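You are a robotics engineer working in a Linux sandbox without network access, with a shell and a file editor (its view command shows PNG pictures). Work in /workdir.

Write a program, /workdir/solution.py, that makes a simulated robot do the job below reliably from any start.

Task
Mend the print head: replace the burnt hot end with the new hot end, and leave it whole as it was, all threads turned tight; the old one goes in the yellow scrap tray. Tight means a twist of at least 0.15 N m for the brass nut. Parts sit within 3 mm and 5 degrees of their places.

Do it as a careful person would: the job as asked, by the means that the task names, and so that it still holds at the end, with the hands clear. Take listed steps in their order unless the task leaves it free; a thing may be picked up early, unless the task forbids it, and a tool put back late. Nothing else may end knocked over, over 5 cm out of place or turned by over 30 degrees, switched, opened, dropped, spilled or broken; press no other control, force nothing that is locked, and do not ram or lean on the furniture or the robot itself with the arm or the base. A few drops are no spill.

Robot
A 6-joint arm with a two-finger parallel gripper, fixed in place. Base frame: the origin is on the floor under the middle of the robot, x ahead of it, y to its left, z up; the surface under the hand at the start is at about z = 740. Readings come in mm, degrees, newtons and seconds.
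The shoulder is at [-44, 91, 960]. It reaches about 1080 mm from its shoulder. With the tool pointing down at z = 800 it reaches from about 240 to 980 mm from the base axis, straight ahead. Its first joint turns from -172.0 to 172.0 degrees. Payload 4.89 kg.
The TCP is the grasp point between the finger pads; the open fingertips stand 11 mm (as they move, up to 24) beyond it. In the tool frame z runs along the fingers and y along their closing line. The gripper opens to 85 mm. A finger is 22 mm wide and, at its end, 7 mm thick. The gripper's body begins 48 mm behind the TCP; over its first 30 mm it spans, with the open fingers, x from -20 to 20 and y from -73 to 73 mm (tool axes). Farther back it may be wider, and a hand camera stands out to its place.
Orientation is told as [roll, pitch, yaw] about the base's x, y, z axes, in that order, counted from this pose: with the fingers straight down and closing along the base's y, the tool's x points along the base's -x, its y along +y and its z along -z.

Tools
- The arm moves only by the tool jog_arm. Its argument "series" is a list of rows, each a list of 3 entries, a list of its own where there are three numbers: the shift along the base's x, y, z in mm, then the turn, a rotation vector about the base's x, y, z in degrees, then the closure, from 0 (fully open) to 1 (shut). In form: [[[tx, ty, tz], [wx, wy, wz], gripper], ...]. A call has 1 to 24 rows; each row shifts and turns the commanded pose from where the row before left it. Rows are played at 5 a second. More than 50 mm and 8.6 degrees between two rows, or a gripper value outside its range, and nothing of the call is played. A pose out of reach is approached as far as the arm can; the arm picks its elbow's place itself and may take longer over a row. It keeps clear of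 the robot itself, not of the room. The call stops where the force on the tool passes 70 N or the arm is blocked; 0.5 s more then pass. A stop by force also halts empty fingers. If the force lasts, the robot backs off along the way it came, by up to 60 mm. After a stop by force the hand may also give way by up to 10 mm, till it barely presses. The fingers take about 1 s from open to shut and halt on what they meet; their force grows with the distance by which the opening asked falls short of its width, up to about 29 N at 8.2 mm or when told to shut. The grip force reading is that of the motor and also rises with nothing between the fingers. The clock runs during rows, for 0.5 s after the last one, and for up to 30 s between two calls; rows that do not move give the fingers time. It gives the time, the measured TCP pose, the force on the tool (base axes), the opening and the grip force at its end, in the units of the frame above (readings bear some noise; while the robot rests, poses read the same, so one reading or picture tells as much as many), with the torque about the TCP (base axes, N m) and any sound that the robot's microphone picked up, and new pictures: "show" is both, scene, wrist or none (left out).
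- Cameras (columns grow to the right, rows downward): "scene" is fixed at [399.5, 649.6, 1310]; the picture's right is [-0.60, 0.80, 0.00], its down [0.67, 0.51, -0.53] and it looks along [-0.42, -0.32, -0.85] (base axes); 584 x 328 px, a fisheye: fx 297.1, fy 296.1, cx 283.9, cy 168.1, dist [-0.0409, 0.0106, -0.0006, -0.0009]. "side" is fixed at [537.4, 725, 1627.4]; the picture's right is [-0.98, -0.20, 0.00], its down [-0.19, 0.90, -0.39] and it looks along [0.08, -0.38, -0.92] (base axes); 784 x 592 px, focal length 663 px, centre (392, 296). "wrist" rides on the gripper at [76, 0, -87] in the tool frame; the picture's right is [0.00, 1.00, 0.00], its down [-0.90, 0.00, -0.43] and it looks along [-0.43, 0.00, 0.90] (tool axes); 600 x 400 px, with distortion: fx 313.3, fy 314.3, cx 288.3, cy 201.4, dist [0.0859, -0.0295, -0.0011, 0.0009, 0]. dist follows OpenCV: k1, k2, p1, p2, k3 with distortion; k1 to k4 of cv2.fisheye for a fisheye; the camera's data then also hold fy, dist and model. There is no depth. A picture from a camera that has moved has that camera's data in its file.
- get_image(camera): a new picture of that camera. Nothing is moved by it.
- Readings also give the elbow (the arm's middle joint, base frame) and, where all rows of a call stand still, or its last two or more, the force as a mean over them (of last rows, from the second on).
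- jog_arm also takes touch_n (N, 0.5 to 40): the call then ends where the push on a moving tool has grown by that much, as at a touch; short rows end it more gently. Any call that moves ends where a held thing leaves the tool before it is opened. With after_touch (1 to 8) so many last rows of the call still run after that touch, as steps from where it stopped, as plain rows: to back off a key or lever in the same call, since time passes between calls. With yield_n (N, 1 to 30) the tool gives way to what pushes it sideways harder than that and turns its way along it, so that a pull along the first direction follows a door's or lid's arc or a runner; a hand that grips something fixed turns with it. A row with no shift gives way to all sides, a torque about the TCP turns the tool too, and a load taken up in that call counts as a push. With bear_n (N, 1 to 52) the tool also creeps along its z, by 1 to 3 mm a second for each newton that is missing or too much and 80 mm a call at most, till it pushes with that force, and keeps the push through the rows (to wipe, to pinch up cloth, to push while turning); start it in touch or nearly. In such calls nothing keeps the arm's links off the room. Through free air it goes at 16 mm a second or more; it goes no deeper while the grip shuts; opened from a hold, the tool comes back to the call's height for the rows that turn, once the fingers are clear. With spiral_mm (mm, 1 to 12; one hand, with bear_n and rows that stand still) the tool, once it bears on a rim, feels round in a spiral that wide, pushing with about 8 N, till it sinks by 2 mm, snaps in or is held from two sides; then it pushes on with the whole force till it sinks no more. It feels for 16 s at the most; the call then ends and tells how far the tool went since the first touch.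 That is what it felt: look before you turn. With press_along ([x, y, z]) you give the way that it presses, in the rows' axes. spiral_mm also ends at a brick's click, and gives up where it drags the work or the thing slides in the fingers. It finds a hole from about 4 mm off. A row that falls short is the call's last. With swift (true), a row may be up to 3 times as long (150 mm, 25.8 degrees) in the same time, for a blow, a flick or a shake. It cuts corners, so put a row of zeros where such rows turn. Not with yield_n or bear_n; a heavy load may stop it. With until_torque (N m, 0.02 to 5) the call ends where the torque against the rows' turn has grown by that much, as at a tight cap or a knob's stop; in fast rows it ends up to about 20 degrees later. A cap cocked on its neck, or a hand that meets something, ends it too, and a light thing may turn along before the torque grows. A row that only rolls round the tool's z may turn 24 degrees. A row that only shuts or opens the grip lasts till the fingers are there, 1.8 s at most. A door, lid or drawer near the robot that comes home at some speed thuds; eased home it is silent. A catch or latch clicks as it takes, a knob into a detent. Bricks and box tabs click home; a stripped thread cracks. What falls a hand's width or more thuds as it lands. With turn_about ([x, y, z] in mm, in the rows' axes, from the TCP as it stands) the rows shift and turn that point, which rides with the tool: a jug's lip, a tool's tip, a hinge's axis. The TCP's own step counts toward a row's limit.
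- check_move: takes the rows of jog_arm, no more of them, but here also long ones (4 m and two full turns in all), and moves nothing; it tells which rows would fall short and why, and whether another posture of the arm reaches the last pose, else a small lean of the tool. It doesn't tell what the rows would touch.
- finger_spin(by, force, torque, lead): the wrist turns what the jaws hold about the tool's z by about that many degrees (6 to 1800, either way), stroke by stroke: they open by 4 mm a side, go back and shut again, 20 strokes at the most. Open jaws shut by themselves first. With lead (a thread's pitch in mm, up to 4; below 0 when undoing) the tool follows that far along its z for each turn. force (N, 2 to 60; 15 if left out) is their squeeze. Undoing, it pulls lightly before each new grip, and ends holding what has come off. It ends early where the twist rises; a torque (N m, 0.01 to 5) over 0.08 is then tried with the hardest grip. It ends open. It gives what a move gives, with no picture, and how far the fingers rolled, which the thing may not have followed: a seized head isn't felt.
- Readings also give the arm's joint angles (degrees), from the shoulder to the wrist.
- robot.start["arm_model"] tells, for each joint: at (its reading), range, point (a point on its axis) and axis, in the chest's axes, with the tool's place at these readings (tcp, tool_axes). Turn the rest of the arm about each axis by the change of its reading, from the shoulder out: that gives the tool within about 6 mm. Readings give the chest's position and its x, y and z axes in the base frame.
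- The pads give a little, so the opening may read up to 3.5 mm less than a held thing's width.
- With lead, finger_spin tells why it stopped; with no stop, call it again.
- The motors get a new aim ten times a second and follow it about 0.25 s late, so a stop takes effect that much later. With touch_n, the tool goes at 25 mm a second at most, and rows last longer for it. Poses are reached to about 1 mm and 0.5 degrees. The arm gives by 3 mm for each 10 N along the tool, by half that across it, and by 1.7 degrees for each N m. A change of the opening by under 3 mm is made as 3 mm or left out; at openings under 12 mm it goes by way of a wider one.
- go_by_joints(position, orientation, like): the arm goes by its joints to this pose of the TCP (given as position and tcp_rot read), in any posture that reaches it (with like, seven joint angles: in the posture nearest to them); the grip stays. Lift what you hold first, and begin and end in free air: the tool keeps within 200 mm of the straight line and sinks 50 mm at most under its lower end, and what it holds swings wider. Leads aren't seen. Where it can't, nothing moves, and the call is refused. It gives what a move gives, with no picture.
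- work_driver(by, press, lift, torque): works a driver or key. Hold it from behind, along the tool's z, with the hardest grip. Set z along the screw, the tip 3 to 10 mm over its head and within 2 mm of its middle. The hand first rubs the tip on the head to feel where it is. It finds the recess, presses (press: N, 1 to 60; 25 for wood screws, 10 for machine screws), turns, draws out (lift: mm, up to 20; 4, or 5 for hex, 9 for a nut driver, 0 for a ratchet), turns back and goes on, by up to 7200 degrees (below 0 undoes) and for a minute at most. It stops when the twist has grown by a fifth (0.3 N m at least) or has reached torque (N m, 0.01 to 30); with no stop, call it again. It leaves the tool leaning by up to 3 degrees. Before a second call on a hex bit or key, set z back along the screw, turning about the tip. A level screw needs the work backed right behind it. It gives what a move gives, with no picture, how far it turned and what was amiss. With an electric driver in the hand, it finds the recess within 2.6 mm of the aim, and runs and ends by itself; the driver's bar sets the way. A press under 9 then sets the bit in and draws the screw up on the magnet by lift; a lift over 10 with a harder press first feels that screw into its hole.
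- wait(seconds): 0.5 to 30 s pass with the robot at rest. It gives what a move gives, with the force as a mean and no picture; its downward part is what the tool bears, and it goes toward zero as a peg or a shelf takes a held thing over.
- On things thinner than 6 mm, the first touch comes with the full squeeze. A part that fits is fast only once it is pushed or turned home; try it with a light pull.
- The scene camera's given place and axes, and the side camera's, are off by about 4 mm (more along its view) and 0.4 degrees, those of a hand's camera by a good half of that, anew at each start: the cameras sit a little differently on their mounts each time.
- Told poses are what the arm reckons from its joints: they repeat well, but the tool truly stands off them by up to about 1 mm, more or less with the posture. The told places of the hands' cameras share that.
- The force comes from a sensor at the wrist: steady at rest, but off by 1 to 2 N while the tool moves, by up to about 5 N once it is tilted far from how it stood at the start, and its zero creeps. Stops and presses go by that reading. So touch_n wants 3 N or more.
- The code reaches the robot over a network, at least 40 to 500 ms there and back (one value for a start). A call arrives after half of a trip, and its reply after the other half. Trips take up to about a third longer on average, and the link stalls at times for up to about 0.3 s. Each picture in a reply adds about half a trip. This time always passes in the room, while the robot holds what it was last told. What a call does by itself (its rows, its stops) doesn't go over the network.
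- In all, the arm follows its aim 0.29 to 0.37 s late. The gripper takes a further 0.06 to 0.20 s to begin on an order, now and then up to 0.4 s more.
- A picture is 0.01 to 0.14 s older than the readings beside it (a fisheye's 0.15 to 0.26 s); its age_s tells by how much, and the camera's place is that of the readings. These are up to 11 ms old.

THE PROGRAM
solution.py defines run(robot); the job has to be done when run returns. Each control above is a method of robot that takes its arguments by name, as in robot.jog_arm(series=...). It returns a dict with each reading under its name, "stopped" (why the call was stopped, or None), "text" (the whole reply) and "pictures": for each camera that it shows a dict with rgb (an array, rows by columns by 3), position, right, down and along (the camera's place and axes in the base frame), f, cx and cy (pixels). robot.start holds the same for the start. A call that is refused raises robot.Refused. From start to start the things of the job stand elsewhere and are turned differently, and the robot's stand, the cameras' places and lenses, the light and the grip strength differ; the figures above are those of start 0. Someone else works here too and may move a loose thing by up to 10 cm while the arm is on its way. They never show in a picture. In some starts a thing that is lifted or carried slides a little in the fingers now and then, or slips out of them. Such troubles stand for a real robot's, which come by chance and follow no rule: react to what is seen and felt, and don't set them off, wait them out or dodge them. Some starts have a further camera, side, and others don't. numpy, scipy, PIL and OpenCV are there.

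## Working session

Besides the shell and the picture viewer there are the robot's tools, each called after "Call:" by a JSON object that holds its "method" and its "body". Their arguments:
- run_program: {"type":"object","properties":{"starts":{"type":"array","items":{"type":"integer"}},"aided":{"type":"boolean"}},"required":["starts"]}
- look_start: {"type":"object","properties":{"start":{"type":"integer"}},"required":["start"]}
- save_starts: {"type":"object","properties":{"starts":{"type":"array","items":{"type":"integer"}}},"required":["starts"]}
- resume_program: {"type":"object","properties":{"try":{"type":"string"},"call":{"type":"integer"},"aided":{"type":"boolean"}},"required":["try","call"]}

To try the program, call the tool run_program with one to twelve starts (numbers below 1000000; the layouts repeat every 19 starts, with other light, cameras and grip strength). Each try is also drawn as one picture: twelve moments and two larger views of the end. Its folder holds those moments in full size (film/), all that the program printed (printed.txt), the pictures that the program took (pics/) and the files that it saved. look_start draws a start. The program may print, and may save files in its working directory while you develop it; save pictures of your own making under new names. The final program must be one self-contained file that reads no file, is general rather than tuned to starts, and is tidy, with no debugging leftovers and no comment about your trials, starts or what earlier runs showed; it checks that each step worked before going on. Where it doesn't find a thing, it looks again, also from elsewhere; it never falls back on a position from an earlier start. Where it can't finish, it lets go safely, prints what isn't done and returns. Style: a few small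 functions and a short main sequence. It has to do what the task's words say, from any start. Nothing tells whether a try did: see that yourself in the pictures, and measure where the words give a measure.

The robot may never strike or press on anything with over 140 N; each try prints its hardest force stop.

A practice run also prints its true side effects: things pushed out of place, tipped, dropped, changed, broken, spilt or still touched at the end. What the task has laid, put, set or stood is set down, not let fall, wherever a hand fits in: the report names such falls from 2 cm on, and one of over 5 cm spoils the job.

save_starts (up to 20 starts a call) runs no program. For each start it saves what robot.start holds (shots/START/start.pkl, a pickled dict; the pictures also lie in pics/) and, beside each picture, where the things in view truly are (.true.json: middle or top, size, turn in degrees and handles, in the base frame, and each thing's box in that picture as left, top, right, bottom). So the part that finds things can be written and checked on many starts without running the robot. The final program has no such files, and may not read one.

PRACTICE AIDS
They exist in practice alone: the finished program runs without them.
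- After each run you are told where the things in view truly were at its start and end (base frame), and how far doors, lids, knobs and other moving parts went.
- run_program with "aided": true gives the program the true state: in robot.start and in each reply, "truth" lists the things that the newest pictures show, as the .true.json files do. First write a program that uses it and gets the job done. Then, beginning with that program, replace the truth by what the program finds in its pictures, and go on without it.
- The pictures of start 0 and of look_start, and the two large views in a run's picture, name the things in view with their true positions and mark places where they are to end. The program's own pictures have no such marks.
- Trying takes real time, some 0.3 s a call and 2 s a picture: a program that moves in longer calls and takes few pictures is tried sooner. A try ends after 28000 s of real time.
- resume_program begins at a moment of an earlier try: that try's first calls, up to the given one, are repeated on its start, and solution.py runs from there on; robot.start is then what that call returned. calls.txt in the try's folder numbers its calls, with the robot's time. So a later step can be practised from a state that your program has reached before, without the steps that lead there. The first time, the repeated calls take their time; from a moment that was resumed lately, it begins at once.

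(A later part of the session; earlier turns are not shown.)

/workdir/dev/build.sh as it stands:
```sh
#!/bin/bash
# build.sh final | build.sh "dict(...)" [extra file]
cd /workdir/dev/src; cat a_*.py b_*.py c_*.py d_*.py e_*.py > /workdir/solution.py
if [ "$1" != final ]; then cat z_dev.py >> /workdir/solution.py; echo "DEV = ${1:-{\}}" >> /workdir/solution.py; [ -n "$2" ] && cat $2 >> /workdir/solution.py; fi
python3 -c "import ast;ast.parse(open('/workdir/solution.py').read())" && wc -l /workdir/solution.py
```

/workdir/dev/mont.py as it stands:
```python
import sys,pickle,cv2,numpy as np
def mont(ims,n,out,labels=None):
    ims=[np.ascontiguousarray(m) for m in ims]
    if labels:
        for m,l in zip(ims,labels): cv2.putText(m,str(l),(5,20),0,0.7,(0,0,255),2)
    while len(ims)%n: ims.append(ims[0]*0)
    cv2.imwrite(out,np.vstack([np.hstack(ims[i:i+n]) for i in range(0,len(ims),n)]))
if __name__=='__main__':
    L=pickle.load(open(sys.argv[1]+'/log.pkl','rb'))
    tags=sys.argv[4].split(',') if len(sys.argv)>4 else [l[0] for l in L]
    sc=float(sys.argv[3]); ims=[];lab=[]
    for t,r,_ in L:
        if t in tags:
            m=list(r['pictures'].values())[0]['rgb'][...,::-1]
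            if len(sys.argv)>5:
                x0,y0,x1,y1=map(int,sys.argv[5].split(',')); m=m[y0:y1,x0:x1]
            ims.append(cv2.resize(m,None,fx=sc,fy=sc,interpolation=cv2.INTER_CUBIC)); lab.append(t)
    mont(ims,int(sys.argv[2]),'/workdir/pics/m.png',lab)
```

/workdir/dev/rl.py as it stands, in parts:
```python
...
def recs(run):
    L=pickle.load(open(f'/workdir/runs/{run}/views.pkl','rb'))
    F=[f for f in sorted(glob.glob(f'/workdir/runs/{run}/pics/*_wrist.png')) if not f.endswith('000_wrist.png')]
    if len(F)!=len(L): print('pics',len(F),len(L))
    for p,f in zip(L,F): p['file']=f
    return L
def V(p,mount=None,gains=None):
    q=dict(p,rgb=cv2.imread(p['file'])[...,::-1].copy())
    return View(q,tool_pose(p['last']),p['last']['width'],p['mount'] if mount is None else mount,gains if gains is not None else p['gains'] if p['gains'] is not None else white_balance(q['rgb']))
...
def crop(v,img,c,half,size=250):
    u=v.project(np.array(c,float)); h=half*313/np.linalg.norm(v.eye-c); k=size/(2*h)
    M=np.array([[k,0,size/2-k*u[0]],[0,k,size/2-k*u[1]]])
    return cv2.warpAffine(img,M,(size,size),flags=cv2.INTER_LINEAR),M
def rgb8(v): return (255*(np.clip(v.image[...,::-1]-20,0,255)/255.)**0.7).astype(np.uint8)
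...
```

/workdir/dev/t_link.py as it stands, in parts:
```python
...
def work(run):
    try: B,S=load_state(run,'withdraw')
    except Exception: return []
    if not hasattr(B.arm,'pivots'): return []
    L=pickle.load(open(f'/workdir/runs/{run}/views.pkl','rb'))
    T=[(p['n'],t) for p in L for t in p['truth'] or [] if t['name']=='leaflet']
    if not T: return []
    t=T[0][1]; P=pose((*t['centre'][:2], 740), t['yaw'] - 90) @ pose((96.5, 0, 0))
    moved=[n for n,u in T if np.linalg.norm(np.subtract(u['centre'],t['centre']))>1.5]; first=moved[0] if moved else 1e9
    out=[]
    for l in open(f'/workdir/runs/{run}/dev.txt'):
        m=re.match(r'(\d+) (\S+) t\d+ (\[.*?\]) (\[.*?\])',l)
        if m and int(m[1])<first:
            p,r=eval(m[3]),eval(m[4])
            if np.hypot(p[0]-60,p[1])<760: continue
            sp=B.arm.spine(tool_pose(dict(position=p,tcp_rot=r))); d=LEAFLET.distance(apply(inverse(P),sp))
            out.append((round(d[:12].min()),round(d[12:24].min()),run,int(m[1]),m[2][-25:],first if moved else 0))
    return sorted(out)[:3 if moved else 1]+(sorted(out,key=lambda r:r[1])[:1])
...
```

Call:
{"method": "run_program", "body": {"starts": [75,76,77,78,79,80,82,83], "aided": true}}

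```text
start 75: the program ran to its end; ended at 1032 s after 265 calls; force stops 0; side effects: none; picture: runs/050_start75/film.png
truly, at the start (base frame, mm): spare print head middle [608.0, 509.0, 780.0], turned 160.0 degrees; new hot end middle [650.0, 290.0, 755.0], turned 144.0 degrees; fan shroud middle [612.0, 520.0, 795.0], turned 160.0 degrees; brass nut middle [571.0, 535.0, 819.0], turned 160.0 degrees; burnt hot end middle [613.0, 524.0, 787.0], turned 160.0 degrees; yellow scrap tray top [401.0, 574.0, 744.0], turned 140.0 degrees; leaflet middle [363.0, 237.0, 873.0], turned 132.0 degrees; yellow scrap tray middle [401.0, 574.0, 752.0], turned 140.0 degrees; yellow t-shirt middle [196.0, 764.0, 771.0], its own corners (two of the hem, then the upper outer ends) [[152.0, 760.0, 742.0], [201.0, 794.0, 741.0], [234.0, 848.0, 741.0], [188.0, 704.0, 741.0]], the middle of its top edge [246.0, 792.0, 762.0], 20% lying open
truly, at the end (base frame, mm): spare print head middle [608.0, 509.0, 780.0], turned 160.0 degrees; new hot end middle [613.0, 524.0, 787.0], turned 160.0 degrees; fan shroud middle [612.0, 520.0, 795.0], turned 160.0 degrees; brass nut middle [571.0, 535.0, 819.0], turned 100.0 degrees; burnt hot end middle [414.0, 527.0, 755.0], turned 134.0 degrees; yellow scrap tray top [400.0, 571.0, 744.0], turned 140.0 degrees; yellow scrap tray middle [400.0, 571.0, 752.0], turned 140.0 degrees; spares tray middle [655.0, 297.0, 746.0], turned 144.0 degrees; leaflet middle [363.0, 237.0, 873.0], turned 132.0 degrees
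t 1032 cpu 72 pics 63 drop@72 moved yellow scrap tray@79 drop@135

start 76: the program ran to its end; ended at 1063 s after 319 calls; force stops 0; side effects: none; picture: runs/050_start76/film.png
truly, at the start (base frame, mm): spare print head middle [563.0, 331.0, 780.0], turned 109.0 degrees; new hot end middle [740.0, 220.0, 755.0], turned 137.0 degrees; fan shroud middle [575.0, 335.0, 795.0], turned 109.0 degrees; brass nut middle [561.0, 375.0, 819.0], turned 109.0 degrees; burnt hot end middle [578.0, 336.0, 787.0], turned 109.0 degrees; yellow scrap tray top [471.0, 534.0, 744.0], turned 130.0 degrees; leaflet middle [398.0, 182.0, 873.0], turned 136.0 degrees
truly, at the end (base frame, mm): spare print head middle [563.0, 331.0, 780.0], turned 109.0 degrees; new hot end middle [579.0, 336.0, 787.0], turned 108.0 degrees; fan shroud middle [574.0, 335.0, 795.0], turned -72.0 degrees; brass nut middle [561.0, 375.0, 819.0], turned 119.0 degrees; burnt hot end middle [512.0, 528.0, 755.0], turned -46.0 degrees; yellow scrap tray top [471.0, 534.0, 744.0], turned 131.0 degrees; leaflet middle [398.0, 182.0, 873.0], turned 136.0 degrees; spares tray middle [745.0, 226.0, 746.0], turned 137.0 degrees; yellow scrap tray middle [471.0, 534.0, 752.0], turned 131.0 degrees
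t 1063 cpu 79 pics 82 drop@39 drop@95 spiral new drop@195 drop@269

start 77: the program ran to its end; ended at 861 s after 251 calls; force stops 0; side effects: none; picture: runs/050_start77/film.png
truly, at the start (base frame, mm): spare print head middle [533.0, 478.0, 780.0], turned 152.0 degrees; new hot end middle [670.0, 373.0, 755.0], turned 134.0 degrees; fan shroud middle [539.0, 488.0, 795.0], turned 152.0 degrees; brass nut middle [501.0, 509.0, 819.0], turned 152.0 degrees; burnt hot end middle [541.0, 492.0, 787.0], turned 152.0 degrees; yellow scrap tray top [396.0, 664.0, 744.0], turned 118.0 degrees; spares tray middle [676.0, 379.0, 746.0], turned 134.0 degrees; leaflet middle [334.0, 310.0, 873.0], turned 138.0 degrees
truly, at the end (base frame, mm): spare print head middle [533.0, 477.0, 780.0], turned 152.0 degrees; new hot end middle [540.0, 491.0, 787.0], turned 152.0 degrees; fan shroud middle [538.0, 488.0, 795.0], turned 152.0 degrees; brass nut middle [500.0, 508.0, 819.0], turned -16.0 degrees; burnt hot end middle [396.0, 663.0, 755.0], turned 153.0 degrees; yellow scrap tray top [396.0, 664.0, 744.0], turned 118.0 degrees; spares tray middle [676.0, 379.0, 746.0], turned 134.0 degrees; leaflet middle [334.0, 310.0, 873.0], turned 138.0 degrees; yellow scrap tray middle [396.0, 664.0, 752.0], turned 118.0 degrees
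t 861 cpu 51 pics 60 drop@69 drop@129 drop@190

start 78: the program ran to its end; ended at 923 s after 250 calls; force stops 0; side effects: none; picture: runs/050_start78/film.png
truly, at the start (base frame, mm): spare print head middle [584.0, 551.0, 780.0], turned 175.0 degrees; new hot end middle [734.0, 400.0, 755.0], turned 130.0 degrees; fan shroud middle [585.0, 563.0, 795.0], turned 175.0 degrees; brass nut middle [542.0, 567.0, 819.0], turned 175.0 degrees; burnt hot end middle [586.0, 567.0, 787.0], turned 175.0 degrees; yellow scrap tray top [432.0, 703.0, 744.0], turned 144.0 degrees; leaflet middle [393.0, 329.0, 873.0], turned 133.0 degrees; spares tray middle [740.0, 405.0, 746.0], turned 130.0 degrees
truly, at the end (base frame, mm): spare print head middle [584.0, 551.0, 780.0], turned 175.0 degrees; new hot end middle [586.0, 567.0, 787.0], turned 174.0 degrees; fan shroud middle [585.0, 563.0, 795.0], turned 175.0 degrees; brass nut middle [542.0, 567.0, 819.0], turned -21.0 degrees; burnt hot end middle [430.0, 702.0, 755.0], turned 152.0 degrees; yellow scrap tray top [432.0, 703.0, 744.0], turned 144.0 degrees; yellow scrap tray middle [432.0, 703.0, 752.0], turned 144.0 degrees; spares tray middle [740.0, 405.0, 746.0], turned 130.0 degrees; leaflet middle [393.0, 329.0, 873.0], turned 133.0 degrees
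t 923 cpu 48 pics 58 drop@62 drop@101 drop@161

start 79: the program ran to its end; ended at 1231 s after 411 calls; force stops 0; side effects: none; picture: runs/050_start79/film.png
truly, at the start (base frame, mm): spare print head middle [615.0, 417.0, 780.0], turned 112.0 degrees; new hot end middle [780.0, 335.0, 755.0], turned 139.0 degrees; fan shroud middle [626.0, 422.0, 795.0], turned 112.0 degrees; brass nut middle [610.0, 461.0, 819.0], turned 112.0 degrees; burnt hot end middle [630.0, 423.0, 787.0], turned 112.0 degrees; yellow scrap tray top [492.0, 603.0, 744.0], turned 137.0 degrees; leaflet middle [417.0, 280.0, 873.0], turned 135.0 degrees; yellow scrap tray middle [492.0, 603.0, 752.0], turned 137.0 degrees
truly, at the end (base frame, mm): spare print head middle [615.0, 417.0, 780.0], turned 112.0 degrees; new hot end middle [630.0, 424.0, 787.0], turned 114.0 degrees; fan shroud middle [627.0, 422.0, 795.0], turned 112.0 degrees; brass nut middle [610.0, 462.0, 819.0], turned 35.0 degrees; burnt hot end middle [494.0, 602.0, 755.0], turned 142.0 degrees; yellow scrap tray top [492.0, 603.0, 744.0], turned 137.0 degrees; leaflet middle [417.0, 280.0, 873.0], turned 135.0 degrees; spares tray middle [789.0, 338.0, 746.0], turned 140.0 degrees; yellow scrap tray middle [492.0, 603.0, 752.0], turned 137.0 degrees
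t 1231 cpu 130 pics 94 drop@69 drop@129 moved spares tray@136 drop@229 drop@276

start 80: the program ran to its end; ended at 944 s after 267 calls; force stops 0; side effects: none; picture: runs/050_start80/film.png
truly, at the start (base frame, mm): spare print head middle [660.0, 444.0, 780.0], turned 141.0 degrees; new hot end middle [799.0, 340.0, 755.0], turned 129.0 degrees; fan shroud middle [668.0, 453.0, 795.0], turned 141.0 degrees; brass nut middle [635.0, 480.0, 819.0], turned 141.0 degrees; burnt hot end middle [670.0, 456.0, 787.0], turned 141.0 degrees; yellow scrap tray top [503.0, 619.0, 744.0], turned 163.0 degrees; leaflet middle [422.0, 273.0, 873.0], turned 131.0 degrees; yellow scrap tray middle [503.0, 619.0, 752.0], turned 163.0 degrees; yellow t-shirt middle [302.0, 800.0, 771.0], its own corners (two of the hem, then the upper outer ends) [[258.0, 795.0, 742.0], [307.0, 829.0, 741.0], [340.0, 883.0, 741.0], [294.0, 740.0, 741.0]], the middle of its top edge [352.0, 828.0, 762.0], 20% lying open
truly, at the end (base frame, mm): spare print head middle [659.0, 444.0, 780.0], turned 141.0 degrees; new hot end middle [669.0, 456.0, 787.0], turned 142.0 degrees; fan shroud middle [667.0, 453.0, 795.0], turned 142.0 degrees; brass nut middle [633.0, 480.0, 819.0], turned 154.0 degrees; burnt hot end middle [527.0, 590.0, 755.0], turned -54.0 degrees; yellow scrap tray top [503.0, 619.0, 744.0], turned 163.0 degrees; spares tray middle [806.0, 345.0, 746.0], turned 129.0 degrees; yellow scrap tray middle [503.0, 619.0, 752.0], turned 163.0 degrees; leaflet middle [422.0, 273.0, 873.0], turned 131.0 degrees
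t 944 cpu 64 pics 66 drop@41 drop@93 drop@138 spiral new slip@198 spiral fan

start 82: the program ran to its end; ended at 728 s after 183 calls; force stops 0; side effects: none; picture: runs/050_start82/film.png
truly, at the start (base frame, mm): spare print head middle [636.0, 499.0, 780.0], turned 134.0 degrees; new hot end middle [747.0, 307.0, 755.0], turned 137.0 degrees; fan shroud middle [644.0, 508.0, 795.0], turned 134.0 degrees; brass nut middle [615.0, 539.0, 819.0], turned 134.0 degrees; burnt hot end middle [647.0, 510.0, 787.0], turned 134.0 degrees; yellow scrap tray top [473.0, 588.0, 744.0], turned 154.0 degrees; leaflet middle [407.0, 210.0, 873.0], turned 135.0 degrees; spares tray middle [752.0, 313.0, 746.0], turned 137.0 degrees; yellow scrap tray middle [473.0, 588.0, 752.0], turned 154.0 degrees
truly, at the end (base frame, mm): spare print head middle [636.0, 499.0, 780.0], turned 134.0 degrees; new hot end middle [647.0, 511.0, 787.0], turned 135.0 degrees; fan shroud middle [644.0, 508.0, 795.0], turned 134.0 degrees; brass nut middle [614.0, 539.0, 819.0], turned -56.0 degrees; burnt hot end middle [459.0, 568.0, 755.0], turned 142.0 degrees; yellow scrap tray top [473.0, 588.0, 744.0], turned 154.0 degrees; yellow scrap tray middle [473.0, 588.0, 752.0], turned 154.0 degrees; spares tray middle [752.0, 313.0, 746.0], turned 137.0 degrees; leaflet middle [407.0, 210.0, 873.0], turned 135.0 degrees
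t 728 cpu 31 pics 44 drop@73 drop@98 spiral new

start 83: the program ran to its end; ended at 940 s after 254 calls; force stops 0; side effects: none; picture: runs/050_start83/film.png
truly, at the start (base frame, mm): spare print head middle [446.0, 483.0, 780.0], turned 114.0 degrees; new hot end middle [610.0, 379.0, 755.0], turned 114.0 degrees; fan shroud middle [457.0, 488.0, 795.0], turned 114.0 degrees; brass nut middle [439.0, 527.0, 819.0], turned 114.0 degrees; burnt hot end middle [460.0, 490.0, 787.0], turned 114.0 degrees; yellow scrap tray top [355.0, 654.0, 744.0], turned 137.0 degrees; leaflet middle [267.0, 297.0, 873.0], turned 131.0 degrees; spares tray middle [618.0, 383.0, 746.0], turned 114.0 degrees
truly, at the end (base frame, mm): spare print head middle [446.0, 483.0, 780.0], turned 114.0 degrees; new hot end middle [460.0, 490.0, 787.0], turned 115.0 degrees; fan shroud middle [457.0, 489.0, 795.0], turned 114.0 degrees; brass nut middle [439.0, 527.0, 819.0], turned 137.0 degrees; burnt hot end middle [359.0, 683.0, 755.0], turned 161.0 degrees; yellow scrap tray top [356.0, 652.0, 744.0], turned 138.0 degrees; yellow scrap tray middle [356.0, 652.0, 752.0], turned 138.0 degrees; spares tray middle [618.0, 383.0, 746.0], turned 114.0 degrees; leaflet middle [267.0, 297.0, 873.0], turned 131.0 degrees
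t 940 cpu 69 pics 59 drop@39 drop@110
```

```bash
cd /workdir; grep -h "DROP ('burnt" runs/050_*/dev.txt; grep -c "## search" runs/050_*/dev.txt | tr '\n' ' ' | sed 's/runs\/050_start//g; s/\/dev.txt//g'; dev/build.sh
```

```text
72 ## DROP ('burnt hot end', 'scrap') [399.4, 572.6, 803.3] 0.0
95 ## DROP ('burnt hot end', 'scrap') [512.2, 445.0, 830.3] 0.0
69 ## DROP ('burnt hot end', 'scrap') [429.2, 606.9, 829.5] 0.0
101 ## DROP ('burnt hot end', 'scrap') [418.5, 682.5, 829.6] 0.0
69 ## DROP ('burnt hot end', 'scrap') [510.8, 554.9, 830.4] 0.0
138 ## DROP ('burnt hot end', 'scrap') [514.8, 636.3, 803.1] 0.0
73 ## DROP ('burnt hot end', 'scrap') [485.8, 606.9, 802.7] 0.0
110 ## DROP ('burnt hot end', 'scrap') [352.1, 645.2, 809.8] 0.0
75:5 76:8 77:4 78:4 79:10 80:6 82:2 83:5 1554 /workdir/solution.py
```

Call:
{"method": "run_program", "body": {"starts": [300,301,302,303,304,305,306,307,308,309,310,315], "aided": true}}

```text
start 300: the program ran to its end; ended at 666 s after 167 calls; force stops 0; side effects: none; picture: runs/051_start300/film.png
truly, at the start (base frame, mm): spare print head middle [605.0, 565.0, 780.0], turned 129.0 degrees; new hot end middle [771.0, 439.0, 755.0], turned 157.0 degrees; fan shroud middle [614.0, 573.0, 795.0], turned 129.0 degrees; brass nut middle [587.0, 606.0, 819.0], turned 129.0 degrees; burnt hot end middle [617.0, 575.0, 787.0], turned 129.0 degrees; yellow scrap tray top [479.0, 693.0, 744.0], turned 139.0 degrees; leaflet middle [401.0, 411.0, 873.0], turned 130.0 degrees
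truly, at the end (base frame, mm): spare print head middle [604.0, 562.0, 780.0], turned 130.0 degrees; new hot end middle [616.0, 572.0, 787.0], turned 130.0 degrees; fan shroud middle [613.0, 570.0, 795.0], turned 130.0 degrees; brass nut middle [586.0, 603.0, 819.0], turned 128.0 degrees; burnt hot end middle [480.0, 693.0, 755.0], turned 149.0 degrees; yellow scrap tray top [479.0, 693.0, 744.0], turned 139.0 degrees; yellow scrap tray middle [479.0, 693.0, 752.0], turned 139.0 degrees; leaflet middle [401.0, 411.0, 873.0], turned 130.0 degrees; spares tray middle [774.0, 447.0, 746.0], turned 157.0 degrees
t 666 cpu 15 pics 34 spiral fan moved spare print head@129

start 301: the program ran to its end; ended at 661 s after 142 calls; force stops 0; side effects: none; picture: runs/051_start301/film.png
truly, at the start (base frame, mm): spare print head middle [509.0, 469.0, 780.0], turned 147.0 degrees; new hot end middle [666.0, 380.0, 755.0], turned 135.0 degrees; fan shroud middle [516.0, 479.0, 795.0], turned 147.0 degrees; brass nut middle [480.0, 502.0, 819.0], turned 147.0 degrees; burnt hot end middle [518.0, 482.0, 787.0], turned 147.0 degrees; yellow scrap tray top [400.0, 633.0, 744.0], turned 152.0 degrees; leaflet middle [332.0, 324.0, 873.0], turned 133.0 degrees; spares tray middle [671.0, 385.0, 746.0], turned 135.0 degrees
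truly, at the end (base frame, mm): spare print head middle [509.0, 469.0, 780.0], turned 148.0 degrees; new hot end middle [518.0, 482.0, 787.0], turned 148.0 degrees; fan shroud middle [515.0, 479.0, 795.0], turned 148.0 degrees; brass nut middle [479.0, 502.0, 819.0], turned -57.0 degrees; burnt hot end middle [399.0, 633.0, 755.0], turned 153.0 degrees; yellow scrap tray top [400.0, 633.0, 744.0], turned 152.0 degrees; leaflet middle [332.0, 324.0, 873.0], turned 133.0 degrees; spares tray middle [671.0, 385.0, 746.0], turned 135.0 degrees; yellow scrap tray middle [400.0, 633.0, 752.0], turned 152.0 degrees
t 660 cpu 13 pics 34 spiral new

start 302: the program ran to its end; ended at 626 s after 149 calls; force stops 0; side effects: none; picture: runs/051_start302/film.png
truly, at the start (base frame, mm): spare print head middle [610.0, 428.0, 780.0], turned 149.0 degrees; new hot end middle [782.0, 332.0, 755.0], turned 141.0 degrees; fan shroud middle [616.0, 438.0, 795.0], turned 149.0 degrees; brass nut middle [579.0, 460.0, 819.0], turned 149.0 degrees; burnt hot end middle [618.0, 442.0, 787.0], turned 149.0 degrees; yellow scrap tray top [489.0, 603.0, 744.0], turned 145.0 degrees; leaflet middle [461.0, 269.0, 873.0], turned 141.0 degrees; yellow scrap tray middle [489.0, 603.0, 752.0], turned 145.0 degrees; yellow t-shirt middle [302.0, 800.0, 771.0], its own corners (two of the hem, then the upper outer ends) [[258.0, 795.0, 742.0], [307.0, 829.0, 741.0], [340.0, 883.0, 741.0], [294.0, 740.0, 741.0]], the middle of its top edge [352.0, 828.0, 762.0], 20% lying open
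truly, at the end (base frame, mm): spare print head middle [610.0, 428.0, 780.0], turned 149.0 degrees; new hot end middle [619.0, 442.0, 787.0], turned 149.0 degrees; fan shroud middle [617.0, 439.0, 795.0], turned 149.0 degrees; brass nut middle [579.0, 460.0, 819.0], turned -55.0 degrees; burnt hot end middle [489.0, 602.0, 755.0], turned 145.0 degrees; yellow scrap tray top [489.0, 603.0, 744.0], turned 145.0 degrees; leaflet middle [461.0, 269.0, 873.0], turned 141.0 degrees; spares tray middle [787.0, 338.0, 746.0], turned 141.0 degrees; yellow scrap tray middle [489.0, 603.0, 752.0], turned 145.0 degrees
t 626 cpu 14 pics 34

start 303: the program ran to its end; ended at 642 s after 148 calls; force stops 0; side effects: none; picture: runs/051_start303/film.png
truly, at the start (base frame, mm): spare print head middle [607.0, 509.0, 780.0], turned 160.0 degrees; new hot end middle [650.0, 290.0, 755.0], turned 144.0 degrees; fan shroud middle [611.0, 520.0, 795.0], turned 160.0 degrees; brass nut middle [571.0, 535.0, 819.0], turned 160.0 degrees; burnt hot end middle [613.0, 524.0, 787.0], turned 160.0 degrees; yellow scrap tray top [401.0, 574.0, 744.0], turned 140.0 degrees; leaflet middle [363.0, 237.0, 873.0], turned 133.0 degrees; spares tray middle [655.0, 297.0, 746.0], turned 144.0 degrees
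truly, at the end (base frame, mm): spare print head middle [607.0, 509.0, 780.0], turned 161.0 degrees; new hot end middle [612.0, 524.0, 787.0], turned 161.0 degrees; fan shroud middle [612.0, 520.0, 795.0], turned 161.0 degrees; brass nut middle [571.0, 535.0, 819.0], turned -26.0 degrees; burnt hot end middle [401.0, 573.0, 755.0], turned 149.0 degrees; yellow scrap tray top [401.0, 574.0, 744.0], turned 140.0 degrees; yellow scrap tray middle [401.0, 574.0, 752.0], turned 140.0 degrees; spares tray middle [655.0, 297.0, 746.0], turned 144.0 degrees; leaflet middle [363.0, 237.0, 873.0], turned 133.0 degrees
t 642 cpu 20 pics 34

start 304: the program ran to its end; ended at 958 s after 296 calls; force stops 0; side effects: none; picture: runs/051_start304/film.png
truly, at the start (base frame, mm): spare print head middle [563.0, 331.0, 780.0], turned 109.0 degrees; new hot end middle [740.0, 220.0, 755.0], turned 137.0 degrees; fan shroud middle [575.0, 335.0, 795.0], turned 109.0 degrees; brass nut middle [561.0, 375.0, 819.0], turned 109.0 degrees; burnt hot end middle [578.0, 336.0, 787.0], turned 109.0 degrees; yellow scrap tray top [471.0, 534.0, 744.0], turned 130.0 degrees; leaflet middle [398.0, 182.0, 873.0], turned 136.0 degrees; spares tray middle [745.0, 226.0, 746.0], turned 137.0 degrees
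truly, at the end (base frame, mm): spare print head middle [563.0, 331.0, 780.0], turned 109.0 degrees; new hot end middle [578.0, 336.0, 787.0], turned 109.0 degrees; fan shroud middle [575.0, 335.0, 795.0], turned 109.0 degrees; brass nut middle [560.0, 376.0, 819.0], turned -93.0 degrees; burnt hot end middle [472.0, 534.0, 755.0], turned 142.0 degrees; yellow scrap tray top [471.0, 534.0, 744.0], turned 130.0 degrees; leaflet middle [398.0, 182.0, 873.0], turned 136.0 degrees; spares tray middle [745.0, 226.0, 746.0], turned 137.0 degrees; yellow scrap tray middle [471.0, 534.0, 752.0], turned 130.0 degrees
t 958 cpu 74 pics 70 slip@111

start 305: the program ran to its end; ended at 642 s after 150 calls; force stops 0; side effects: none; picture: runs/051_start305/film.png
truly, at the start (base frame, mm): spare print head middle [533.0, 478.0, 780.0], turned 152.0 degrees; new hot end middle [670.0, 373.0, 755.0], turned 134.0 degrees; fan shroud middle [539.0, 488.0, 795.0], turned 152.0 degrees; brass nut middle [501.0, 509.0, 819.0], turned 152.0 degrees; burnt hot end middle [541.0, 492.0, 787.0], turned 152.0 degrees; yellow scrap tray top [396.0, 664.0, 744.0], turned 118.0 degrees; leaflet middle [334.0, 310.0, 873.0], turned 138.0 degrees; spares tray middle [676.0, 379.0, 746.0], turned 134.0 degrees
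truly, at the end (base frame, mm): spare print head middle [533.0, 478.0, 780.0], turned 152.0 degrees; new hot end middle [541.0, 492.0, 787.0], turned 152.0 degrees; fan shroud middle [539.0, 489.0, 795.0], turned 152.0 degrees; brass nut middle [501.0, 509.0, 819.0], turned -16.0 degrees; burnt hot end middle [396.0, 662.0, 755.0], turned 153.0 degrees; yellow scrap tray top [396.0, 664.0, 744.0], turned 118.0 degrees; spares tray middle [676.0, 379.0, 746.0], turned 134.0 degrees; leaflet middle [334.0, 310.0, 873.0], turned 138.0 degrees; yellow scrap tray middle [396.0, 664.0, 752.0], turned 118.0 degrees
t 642 cpu 14 pics 34

start 306: the program ran to its end; ended at 633 s after 156 calls; force stops 0; side effects: none; picture: runs/051_start306/film.png
truly, at the start (base frame, mm): spare print head middle [584.0, 551.0, 780.0], turned 175.0 degrees; new hot end middle [734.0, 400.0, 755.0], turned 130.0 degrees; fan shroud middle [585.0, 563.0, 795.0], turned 175.0 degrees; brass nut middle [542.0, 567.0, 819.0], turned 175.0 degrees; burnt hot end middle [585.0, 567.0, 787.0], turned 175.0 degrees; yellow scrap tray top [432.0, 703.0, 744.0], turned 144.0 degrees; leaflet middle [392.0, 329.0, 873.0], turned 133.0 degrees
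truly, at the end (base frame, mm): spare print head middle [584.0, 551.0, 780.0], turned 175.0 degrees; new hot end middle [585.0, 567.0, 787.0], turned 175.0 degrees; fan shroud middle [585.0, 563.0, 795.0], turned 175.0 degrees; brass nut middle [542.0, 567.0, 819.0], turned -27.0 degrees; burnt hot end middle [431.0, 703.0, 755.0], turned 153.0 degrees; yellow scrap tray top [432.0, 703.0, 744.0], turned 144.0 degrees; yellow scrap tray middle [432.0, 703.0, 752.0], turned 144.0 degrees; spares tray middle [740.0, 405.0, 746.0], turned 130.0 degrees; leaflet middle [392.0, 329.0, 873.0], turned 133.0 degrees
t 633 cpu 14 pics 34

start 307: the program ran to its end; ended at 577 s after 143 calls; force stops 0; side effects: none; picture: runs/051_start307/film.png
truly, at the start (base frame, mm): spare print head middle [615.0, 417.0, 780.0], turned 112.0 degrees; new hot end middle [780.0, 335.0, 755.0], turned 139.0 degrees; fan shroud middle [626.0, 422.0, 795.0], turned 112.0 degrees; brass nut middle [610.0, 461.0, 819.0], turned 112.0 degrees; burnt hot end middle [630.0, 423.0, 787.0], turned 112.0 degrees; yellow scrap tray top [492.0, 603.0, 744.0], turned 137.0 degrees; leaflet middle [417.0, 280.0, 873.0], turned 135.0 degrees; spares tray middle [785.0, 341.0, 746.0], turned 139.0 degrees
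truly, at the end (base frame, mm): spare print head middle [615.0, 417.0, 780.0], turned 112.0 degrees; new hot end middle [630.0, 423.0, 787.0], turned 112.0 degrees; fan shroud middle [626.0, 422.0, 795.0], turned 112.0 degrees; brass nut middle [610.0, 461.0, 819.0], turned 102.0 degrees; burnt hot end middle [491.0, 603.0, 755.0], turned 144.0 degrees; yellow scrap tray top [492.0, 603.0, 744.0], turned 137.0 degrees; leaflet middle [417.0, 280.0, 873.0], turned 135.0 degrees; spares tray middle [785.0, 341.0, 746.0], turned 139.0 degrees; yellow scrap tray middle [492.0, 603.0, 752.0], turned 137.0 degrees
t 577 cpu 14 pics 34

start 308: the program ran to its end; ended at 610 s after 143 calls; force stops 0; side effects: none; picture: runs/051_start308/film.png
truly, at the start (base frame, mm): spare print head middle [660.0, 444.0, 780.0], turned 141.0 degrees; new hot end middle [799.0, 340.0, 755.0], turned 129.0 degrees; fan shroud middle [668.0, 453.0, 795.0], turned 141.0 degrees; brass nut middle [635.0, 480.0, 819.0], turned 141.0 degrees; burnt hot end middle [670.0, 456.0, 787.0], turned 141.0 degrees; yellow scrap tray top [503.0, 619.0, 744.0], turned 163.0 degrees; leaflet middle [422.0, 273.0, 873.0], turned 131.0 degrees; yellow scrap tray middle [503.0, 619.0, 752.0], turned 163.0 degrees
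truly, at the end (base frame, mm): spare print head middle [660.0, 444.0, 780.0], turned 141.0 degrees; new hot end middle [671.0, 456.0, 787.0], turned 140.0 degrees; fan shroud middle [668.0, 453.0, 795.0], turned 141.0 degrees; brass nut middle [635.0, 480.0, 819.0], turned -63.0 degrees; burnt hot end middle [504.0, 618.0, 755.0], turned 144.0 degrees; yellow scrap tray top [503.0, 619.0, 744.0], turned 163.0 degrees; spares tray middle [806.0, 345.0, 746.0], turned 129.0 degrees; yellow scrap tray middle [503.0, 619.0, 752.0], turned 163.0 degrees; leaflet middle [422.0, 273.0, 873.0], turned 131.0 degrees
t 610 cpu 13 pics 34

start 309: the program ran to its end; ended at 806 s after 211 calls; force stops 0; side effects: none; picture: runs/051_start309/film.png
truly, at the start (base frame, mm): spare print head middle [627.0, 552.0, 780.0], turned 171.0 degrees; new hot end middle [695.0, 329.0, 755.0], turned 150.0 degrees; fan shroud middle [629.0, 564.0, 795.0], turned 171.0 degrees; brass nut middle [587.0, 571.0, 819.0], turned 171.0 degrees; burnt hot end middle [630.0, 568.0, 787.0], turned 171.0 degrees; yellow scrap tray top [427.0, 607.0, 744.0], turned 131.0 degrees; leaflet middle [368.0, 282.0, 873.0], turned 136.0 degrees; yellow scrap tray middle [427.0, 607.0, 752.0], turned 131.0 degrees; yellow t-shirt middle [231.0, 800.0, 771.0], its own corners (two of the hem, then the upper outer ends) [[188.0, 795.0, 742.0], [236.0, 829.0, 741.0], [269.0, 883.0, 741.0], [223.0, 740.0, 741.0]], the middle of its top edge [282.0, 828.0, 762.0], 20% lying open
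truly, at the end (base frame, mm): spare print head middle [627.0, 552.0, 780.0], turned 171.0 degrees; new hot end middle [630.0, 568.0, 787.0], turned 171.0 degrees; fan shroud middle [629.0, 564.0, 795.0], turned 172.0 degrees; brass nut middle [586.0, 570.0, 819.0], turned -8.0 degrees; burnt hot end middle [424.0, 607.0, 755.0], turned -32.0 degrees; yellow scrap tray top [427.0, 607.0, 744.0], turned 131.0 degrees; yellow scrap tray middle [427.0, 607.0, 752.0], turned 131.0 degrees; spares tray middle [700.0, 336.0, 746.0], turned 150.0 degrees; leaflet middle [368.0, 282.0, 873.0], turned 136.0 degrees
t 806 cpu 45 pics 49 slip@77

start 310: the program ran to its end; ended at 879 s after 260 calls; force stops 0; side effects: none; picture: runs/051_start310/film.png
truly, at the start (base frame, mm): spare print head middle [636.0, 499.0, 780.0], turned 134.0 degrees; new hot end middle [747.0, 307.0, 755.0], turned 137.0 degrees; fan shroud middle [644.0, 508.0, 795.0], turned 134.0 degrees; brass nut middle [615.0, 539.0, 819.0], turned 134.0 degrees; burnt hot end middle [647.0, 510.0, 787.0], turned 134.0 degrees; yellow scrap tray top [473.0, 588.0, 744.0], turned 154.0 degrees; leaflet middle [407.0, 210.0, 873.0], turned 135.0 degrees; yellow scrap tray middle [473.0, 588.0, 752.0], turned 154.0 degrees; spares tray middle [752.0, 313.0, 746.0], turned 137.0 degrees
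truly, at the end (base frame, mm): spare print head middle [636.0, 500.0, 780.0], turned 134.0 degrees; new hot end middle [647.0, 511.0, 787.0], turned -46.0 degrees; fan shroud middle [644.0, 508.0, 795.0], turned 134.0 degrees; brass nut middle [614.0, 539.0, 819.0], turned -80.0 degrees; burnt hot end middle [473.0, 588.0, 755.0], turned 145.0 degrees; yellow scrap tray top [473.0, 588.0, 744.0], turned 154.0 degrees; yellow scrap tray middle [473.0, 588.0, 752.0], turned 154.0 degrees; spares tray middle [752.0, 313.0, 746.0], turned 137.0 degrees; leaflet middle [407.0, 210.0, 873.0], turned 135.0 degrees
t 879 cpu 52 pics 60 slip@54 slip@114 slip@139 spiral new

start 315: the program ran to its end; ended at 670 s after 155 calls; force stops 0; side effects: none; picture: runs/051_start315/film.png
truly, at the start (base frame, mm): spare print head middle [692.0, 630.0, 780.0], turned 136.0 degrees; new hot end middle [722.0, 421.0, 755.0], turned 142.0 degrees; fan shroud middle [701.0, 639.0, 795.0], turned 136.0 degrees; brass nut middle [670.0, 669.0, 819.0], turned 136.0 degrees; burnt hot end middle [703.0, 642.0, 787.0], turned 136.0 degrees; yellow scrap tray top [491.0, 724.0, 744.0], turned 122.0 degrees; leaflet middle [417.0, 372.0, 873.0], turned 139.0 degrees
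truly, at the end (base frame, mm): spare print head middle [692.0, 630.0, 780.0], turned 136.0 degrees; new hot end middle [703.0, 642.0, 787.0], turned 136.0 degrees; fan shroud middle [700.0, 639.0, 795.0], turned 136.0 degrees; brass nut middle [669.0, 669.0, 819.0], turned -78.0 degrees; burnt hot end middle [490.0, 723.0, 755.0], turned 149.0 degrees; yellow scrap tray top [491.0, 724.0, 744.0], turned 122.0 degrees; spares tray middle [727.0, 428.0, 746.0], turned 142.0 degrees; yellow scrap tray middle [491.0, 724.0, 752.0], turned 122.0 degrees; leaflet middle [417.0, 372.0, 873.0], turned 139.0 degrees
t 670 cpu 14 pics 34
```

```bash
cd /workdir/dev; ./ev 051_start310 051_start304; cat > t_sym.py <<'E'
from rl import *
tiles=[]
for run in ('051_start310',):
    L=recs(run); C=[]
    for p in L:
        t=[t for t in p['truth'] if t['name']=='new hot end']
        if t:
            v=V(p); d=np.linalg.norm(v.eye-t[0]['centre']); C.append((d,p['n'],t[0]['tilt'],p,t[0]))
    for lo,hi in((0,20),(160,181),(70,110)):
        S=sorted([c for c in C if lo<=c[2]<hi],key=lambda c:c[0]); S=S[:2]+[c for c in S if 'seated' in c[3]['tag'] or 'locate' in c[3]['tag']][:2]
        row=[]
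        for d,n,tilt,p,t in S[:4]:
            v=V(p); m,_=crop(v,rgb8(v),np.array(t['centre']),38,280); cv2.putText(m,f'{n} t{tilt}',(4,16),0,0.55,(0,255,0),1); row.append(m)
        while len(row)<4: row.append(np.zeros((280,280,3),np.uint8))
        tiles.append(np.hstack(row))
cv2.imwrite('/tmp/sym.png',np.vstack(tiles))
E
OMP_NUM_THREADS=1 python3 t_sym.py
```

```text
== 051_start310
54 SLIP shroud
69 S 0 shroud (547,664,740|-48 t0) q31,31 T -48 t0 err [-1,0,1]
114 SLIP new
129 S 1 new (745,334,755|-139 t180) q36,36 T 42 t0 err [-1,0,0]
139 SLIP new
154 S 2 new (664,397,750|-123 t90) q22,23 T 50 t77 err [0,0,0]
154   G 60 68 tilt 35 cost 28 up [0,0,-1] lay 55
179 S 3 new (727,138,751|-168 t180) q23,23 T -168 t180 err [-1,0,0]
== 051_start304
111 SLIP shroud
126 S 0 shroud (575,445,781|26 t170) q [0,0.23] T 26 t170 err [0,-1,0]
126   G 42 56 tilt 35 cost 228 up [1,0,0] lay 55
148 S 1 shroud (576,444,782|-154 t170) q41,23 T 27 t170 err [0,-1,0]
148   G 42 56 tilt 35 cost 228 up [1,0,0] lay 55
170 S 2 shroud (656,504,773|-161 t180) q44,44 T 19 t180 err [0,-1,0]
170   G 42 56 tilt 35 cost 228 up [1,0,0] lay 55
193 S 3 shroud (649,494,761|116 t90) q37,37 T -64 t90 err [0,-1,0]
196   G 42 56 tilt 0 cost 200 up [1,0,0] lay 0
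221 S 4 shroud (686,485,761|-7 t90) q42,42 T -7 t90 err [0,-1,0]
224   G 42 56 tilt 45 cost 23 up [0,0,1] lay 45
248 S 5 shroud (644,509,739|-64 t0) q45,45 T -64 t0 err [0,-1,0]
```

View /tmp/sym.png

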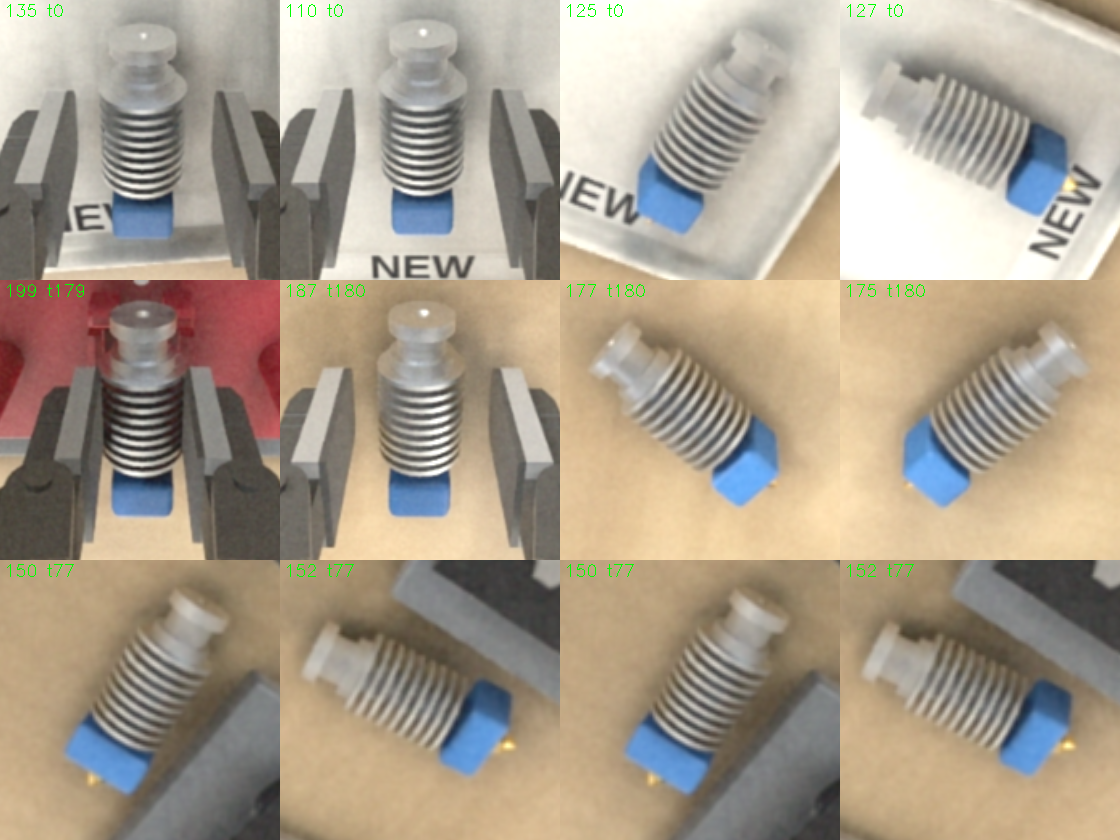

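```bash
cd /workdir && cat dev/build.sh && dev/build.sh final && wc -l solution.py && awk 'length>120' solution.py | wc -l && python3 -m pyflakes solution.py 2>&1 | head; grep -n -i -E "open\(|pickle|truth|imwrite|debug|start [0-9]|run [0-9]|trial" solution.py | head
```

```text
#!/bin/bash
# build.sh final | build.sh "dict(...)" [extra file]
cd /workdir/dev/src; cat a_*.py b_*.py c_*.py d_*.py e_*.py > /workdir/solution.py
if [ "$1" != final ]; then cat z_dev.py >> /workdir/solution.py; echo "DEV = ${1:-{\}}" >> /workdir/solution.py; [ -n "$2" ] && cat $2 >> /workdir/solution.py; fi
python3 -c "import ast;ast.parse(open('/workdir/solution.py').read())" && wc -l /workdir/solution.py
1436 /workdir/solution.py
1436 solution.py
0
python3.13: No module named pyflakes
531:    """The best pose that random trials find, starting from many and dropping the poor ones as the steps shrink."""
```

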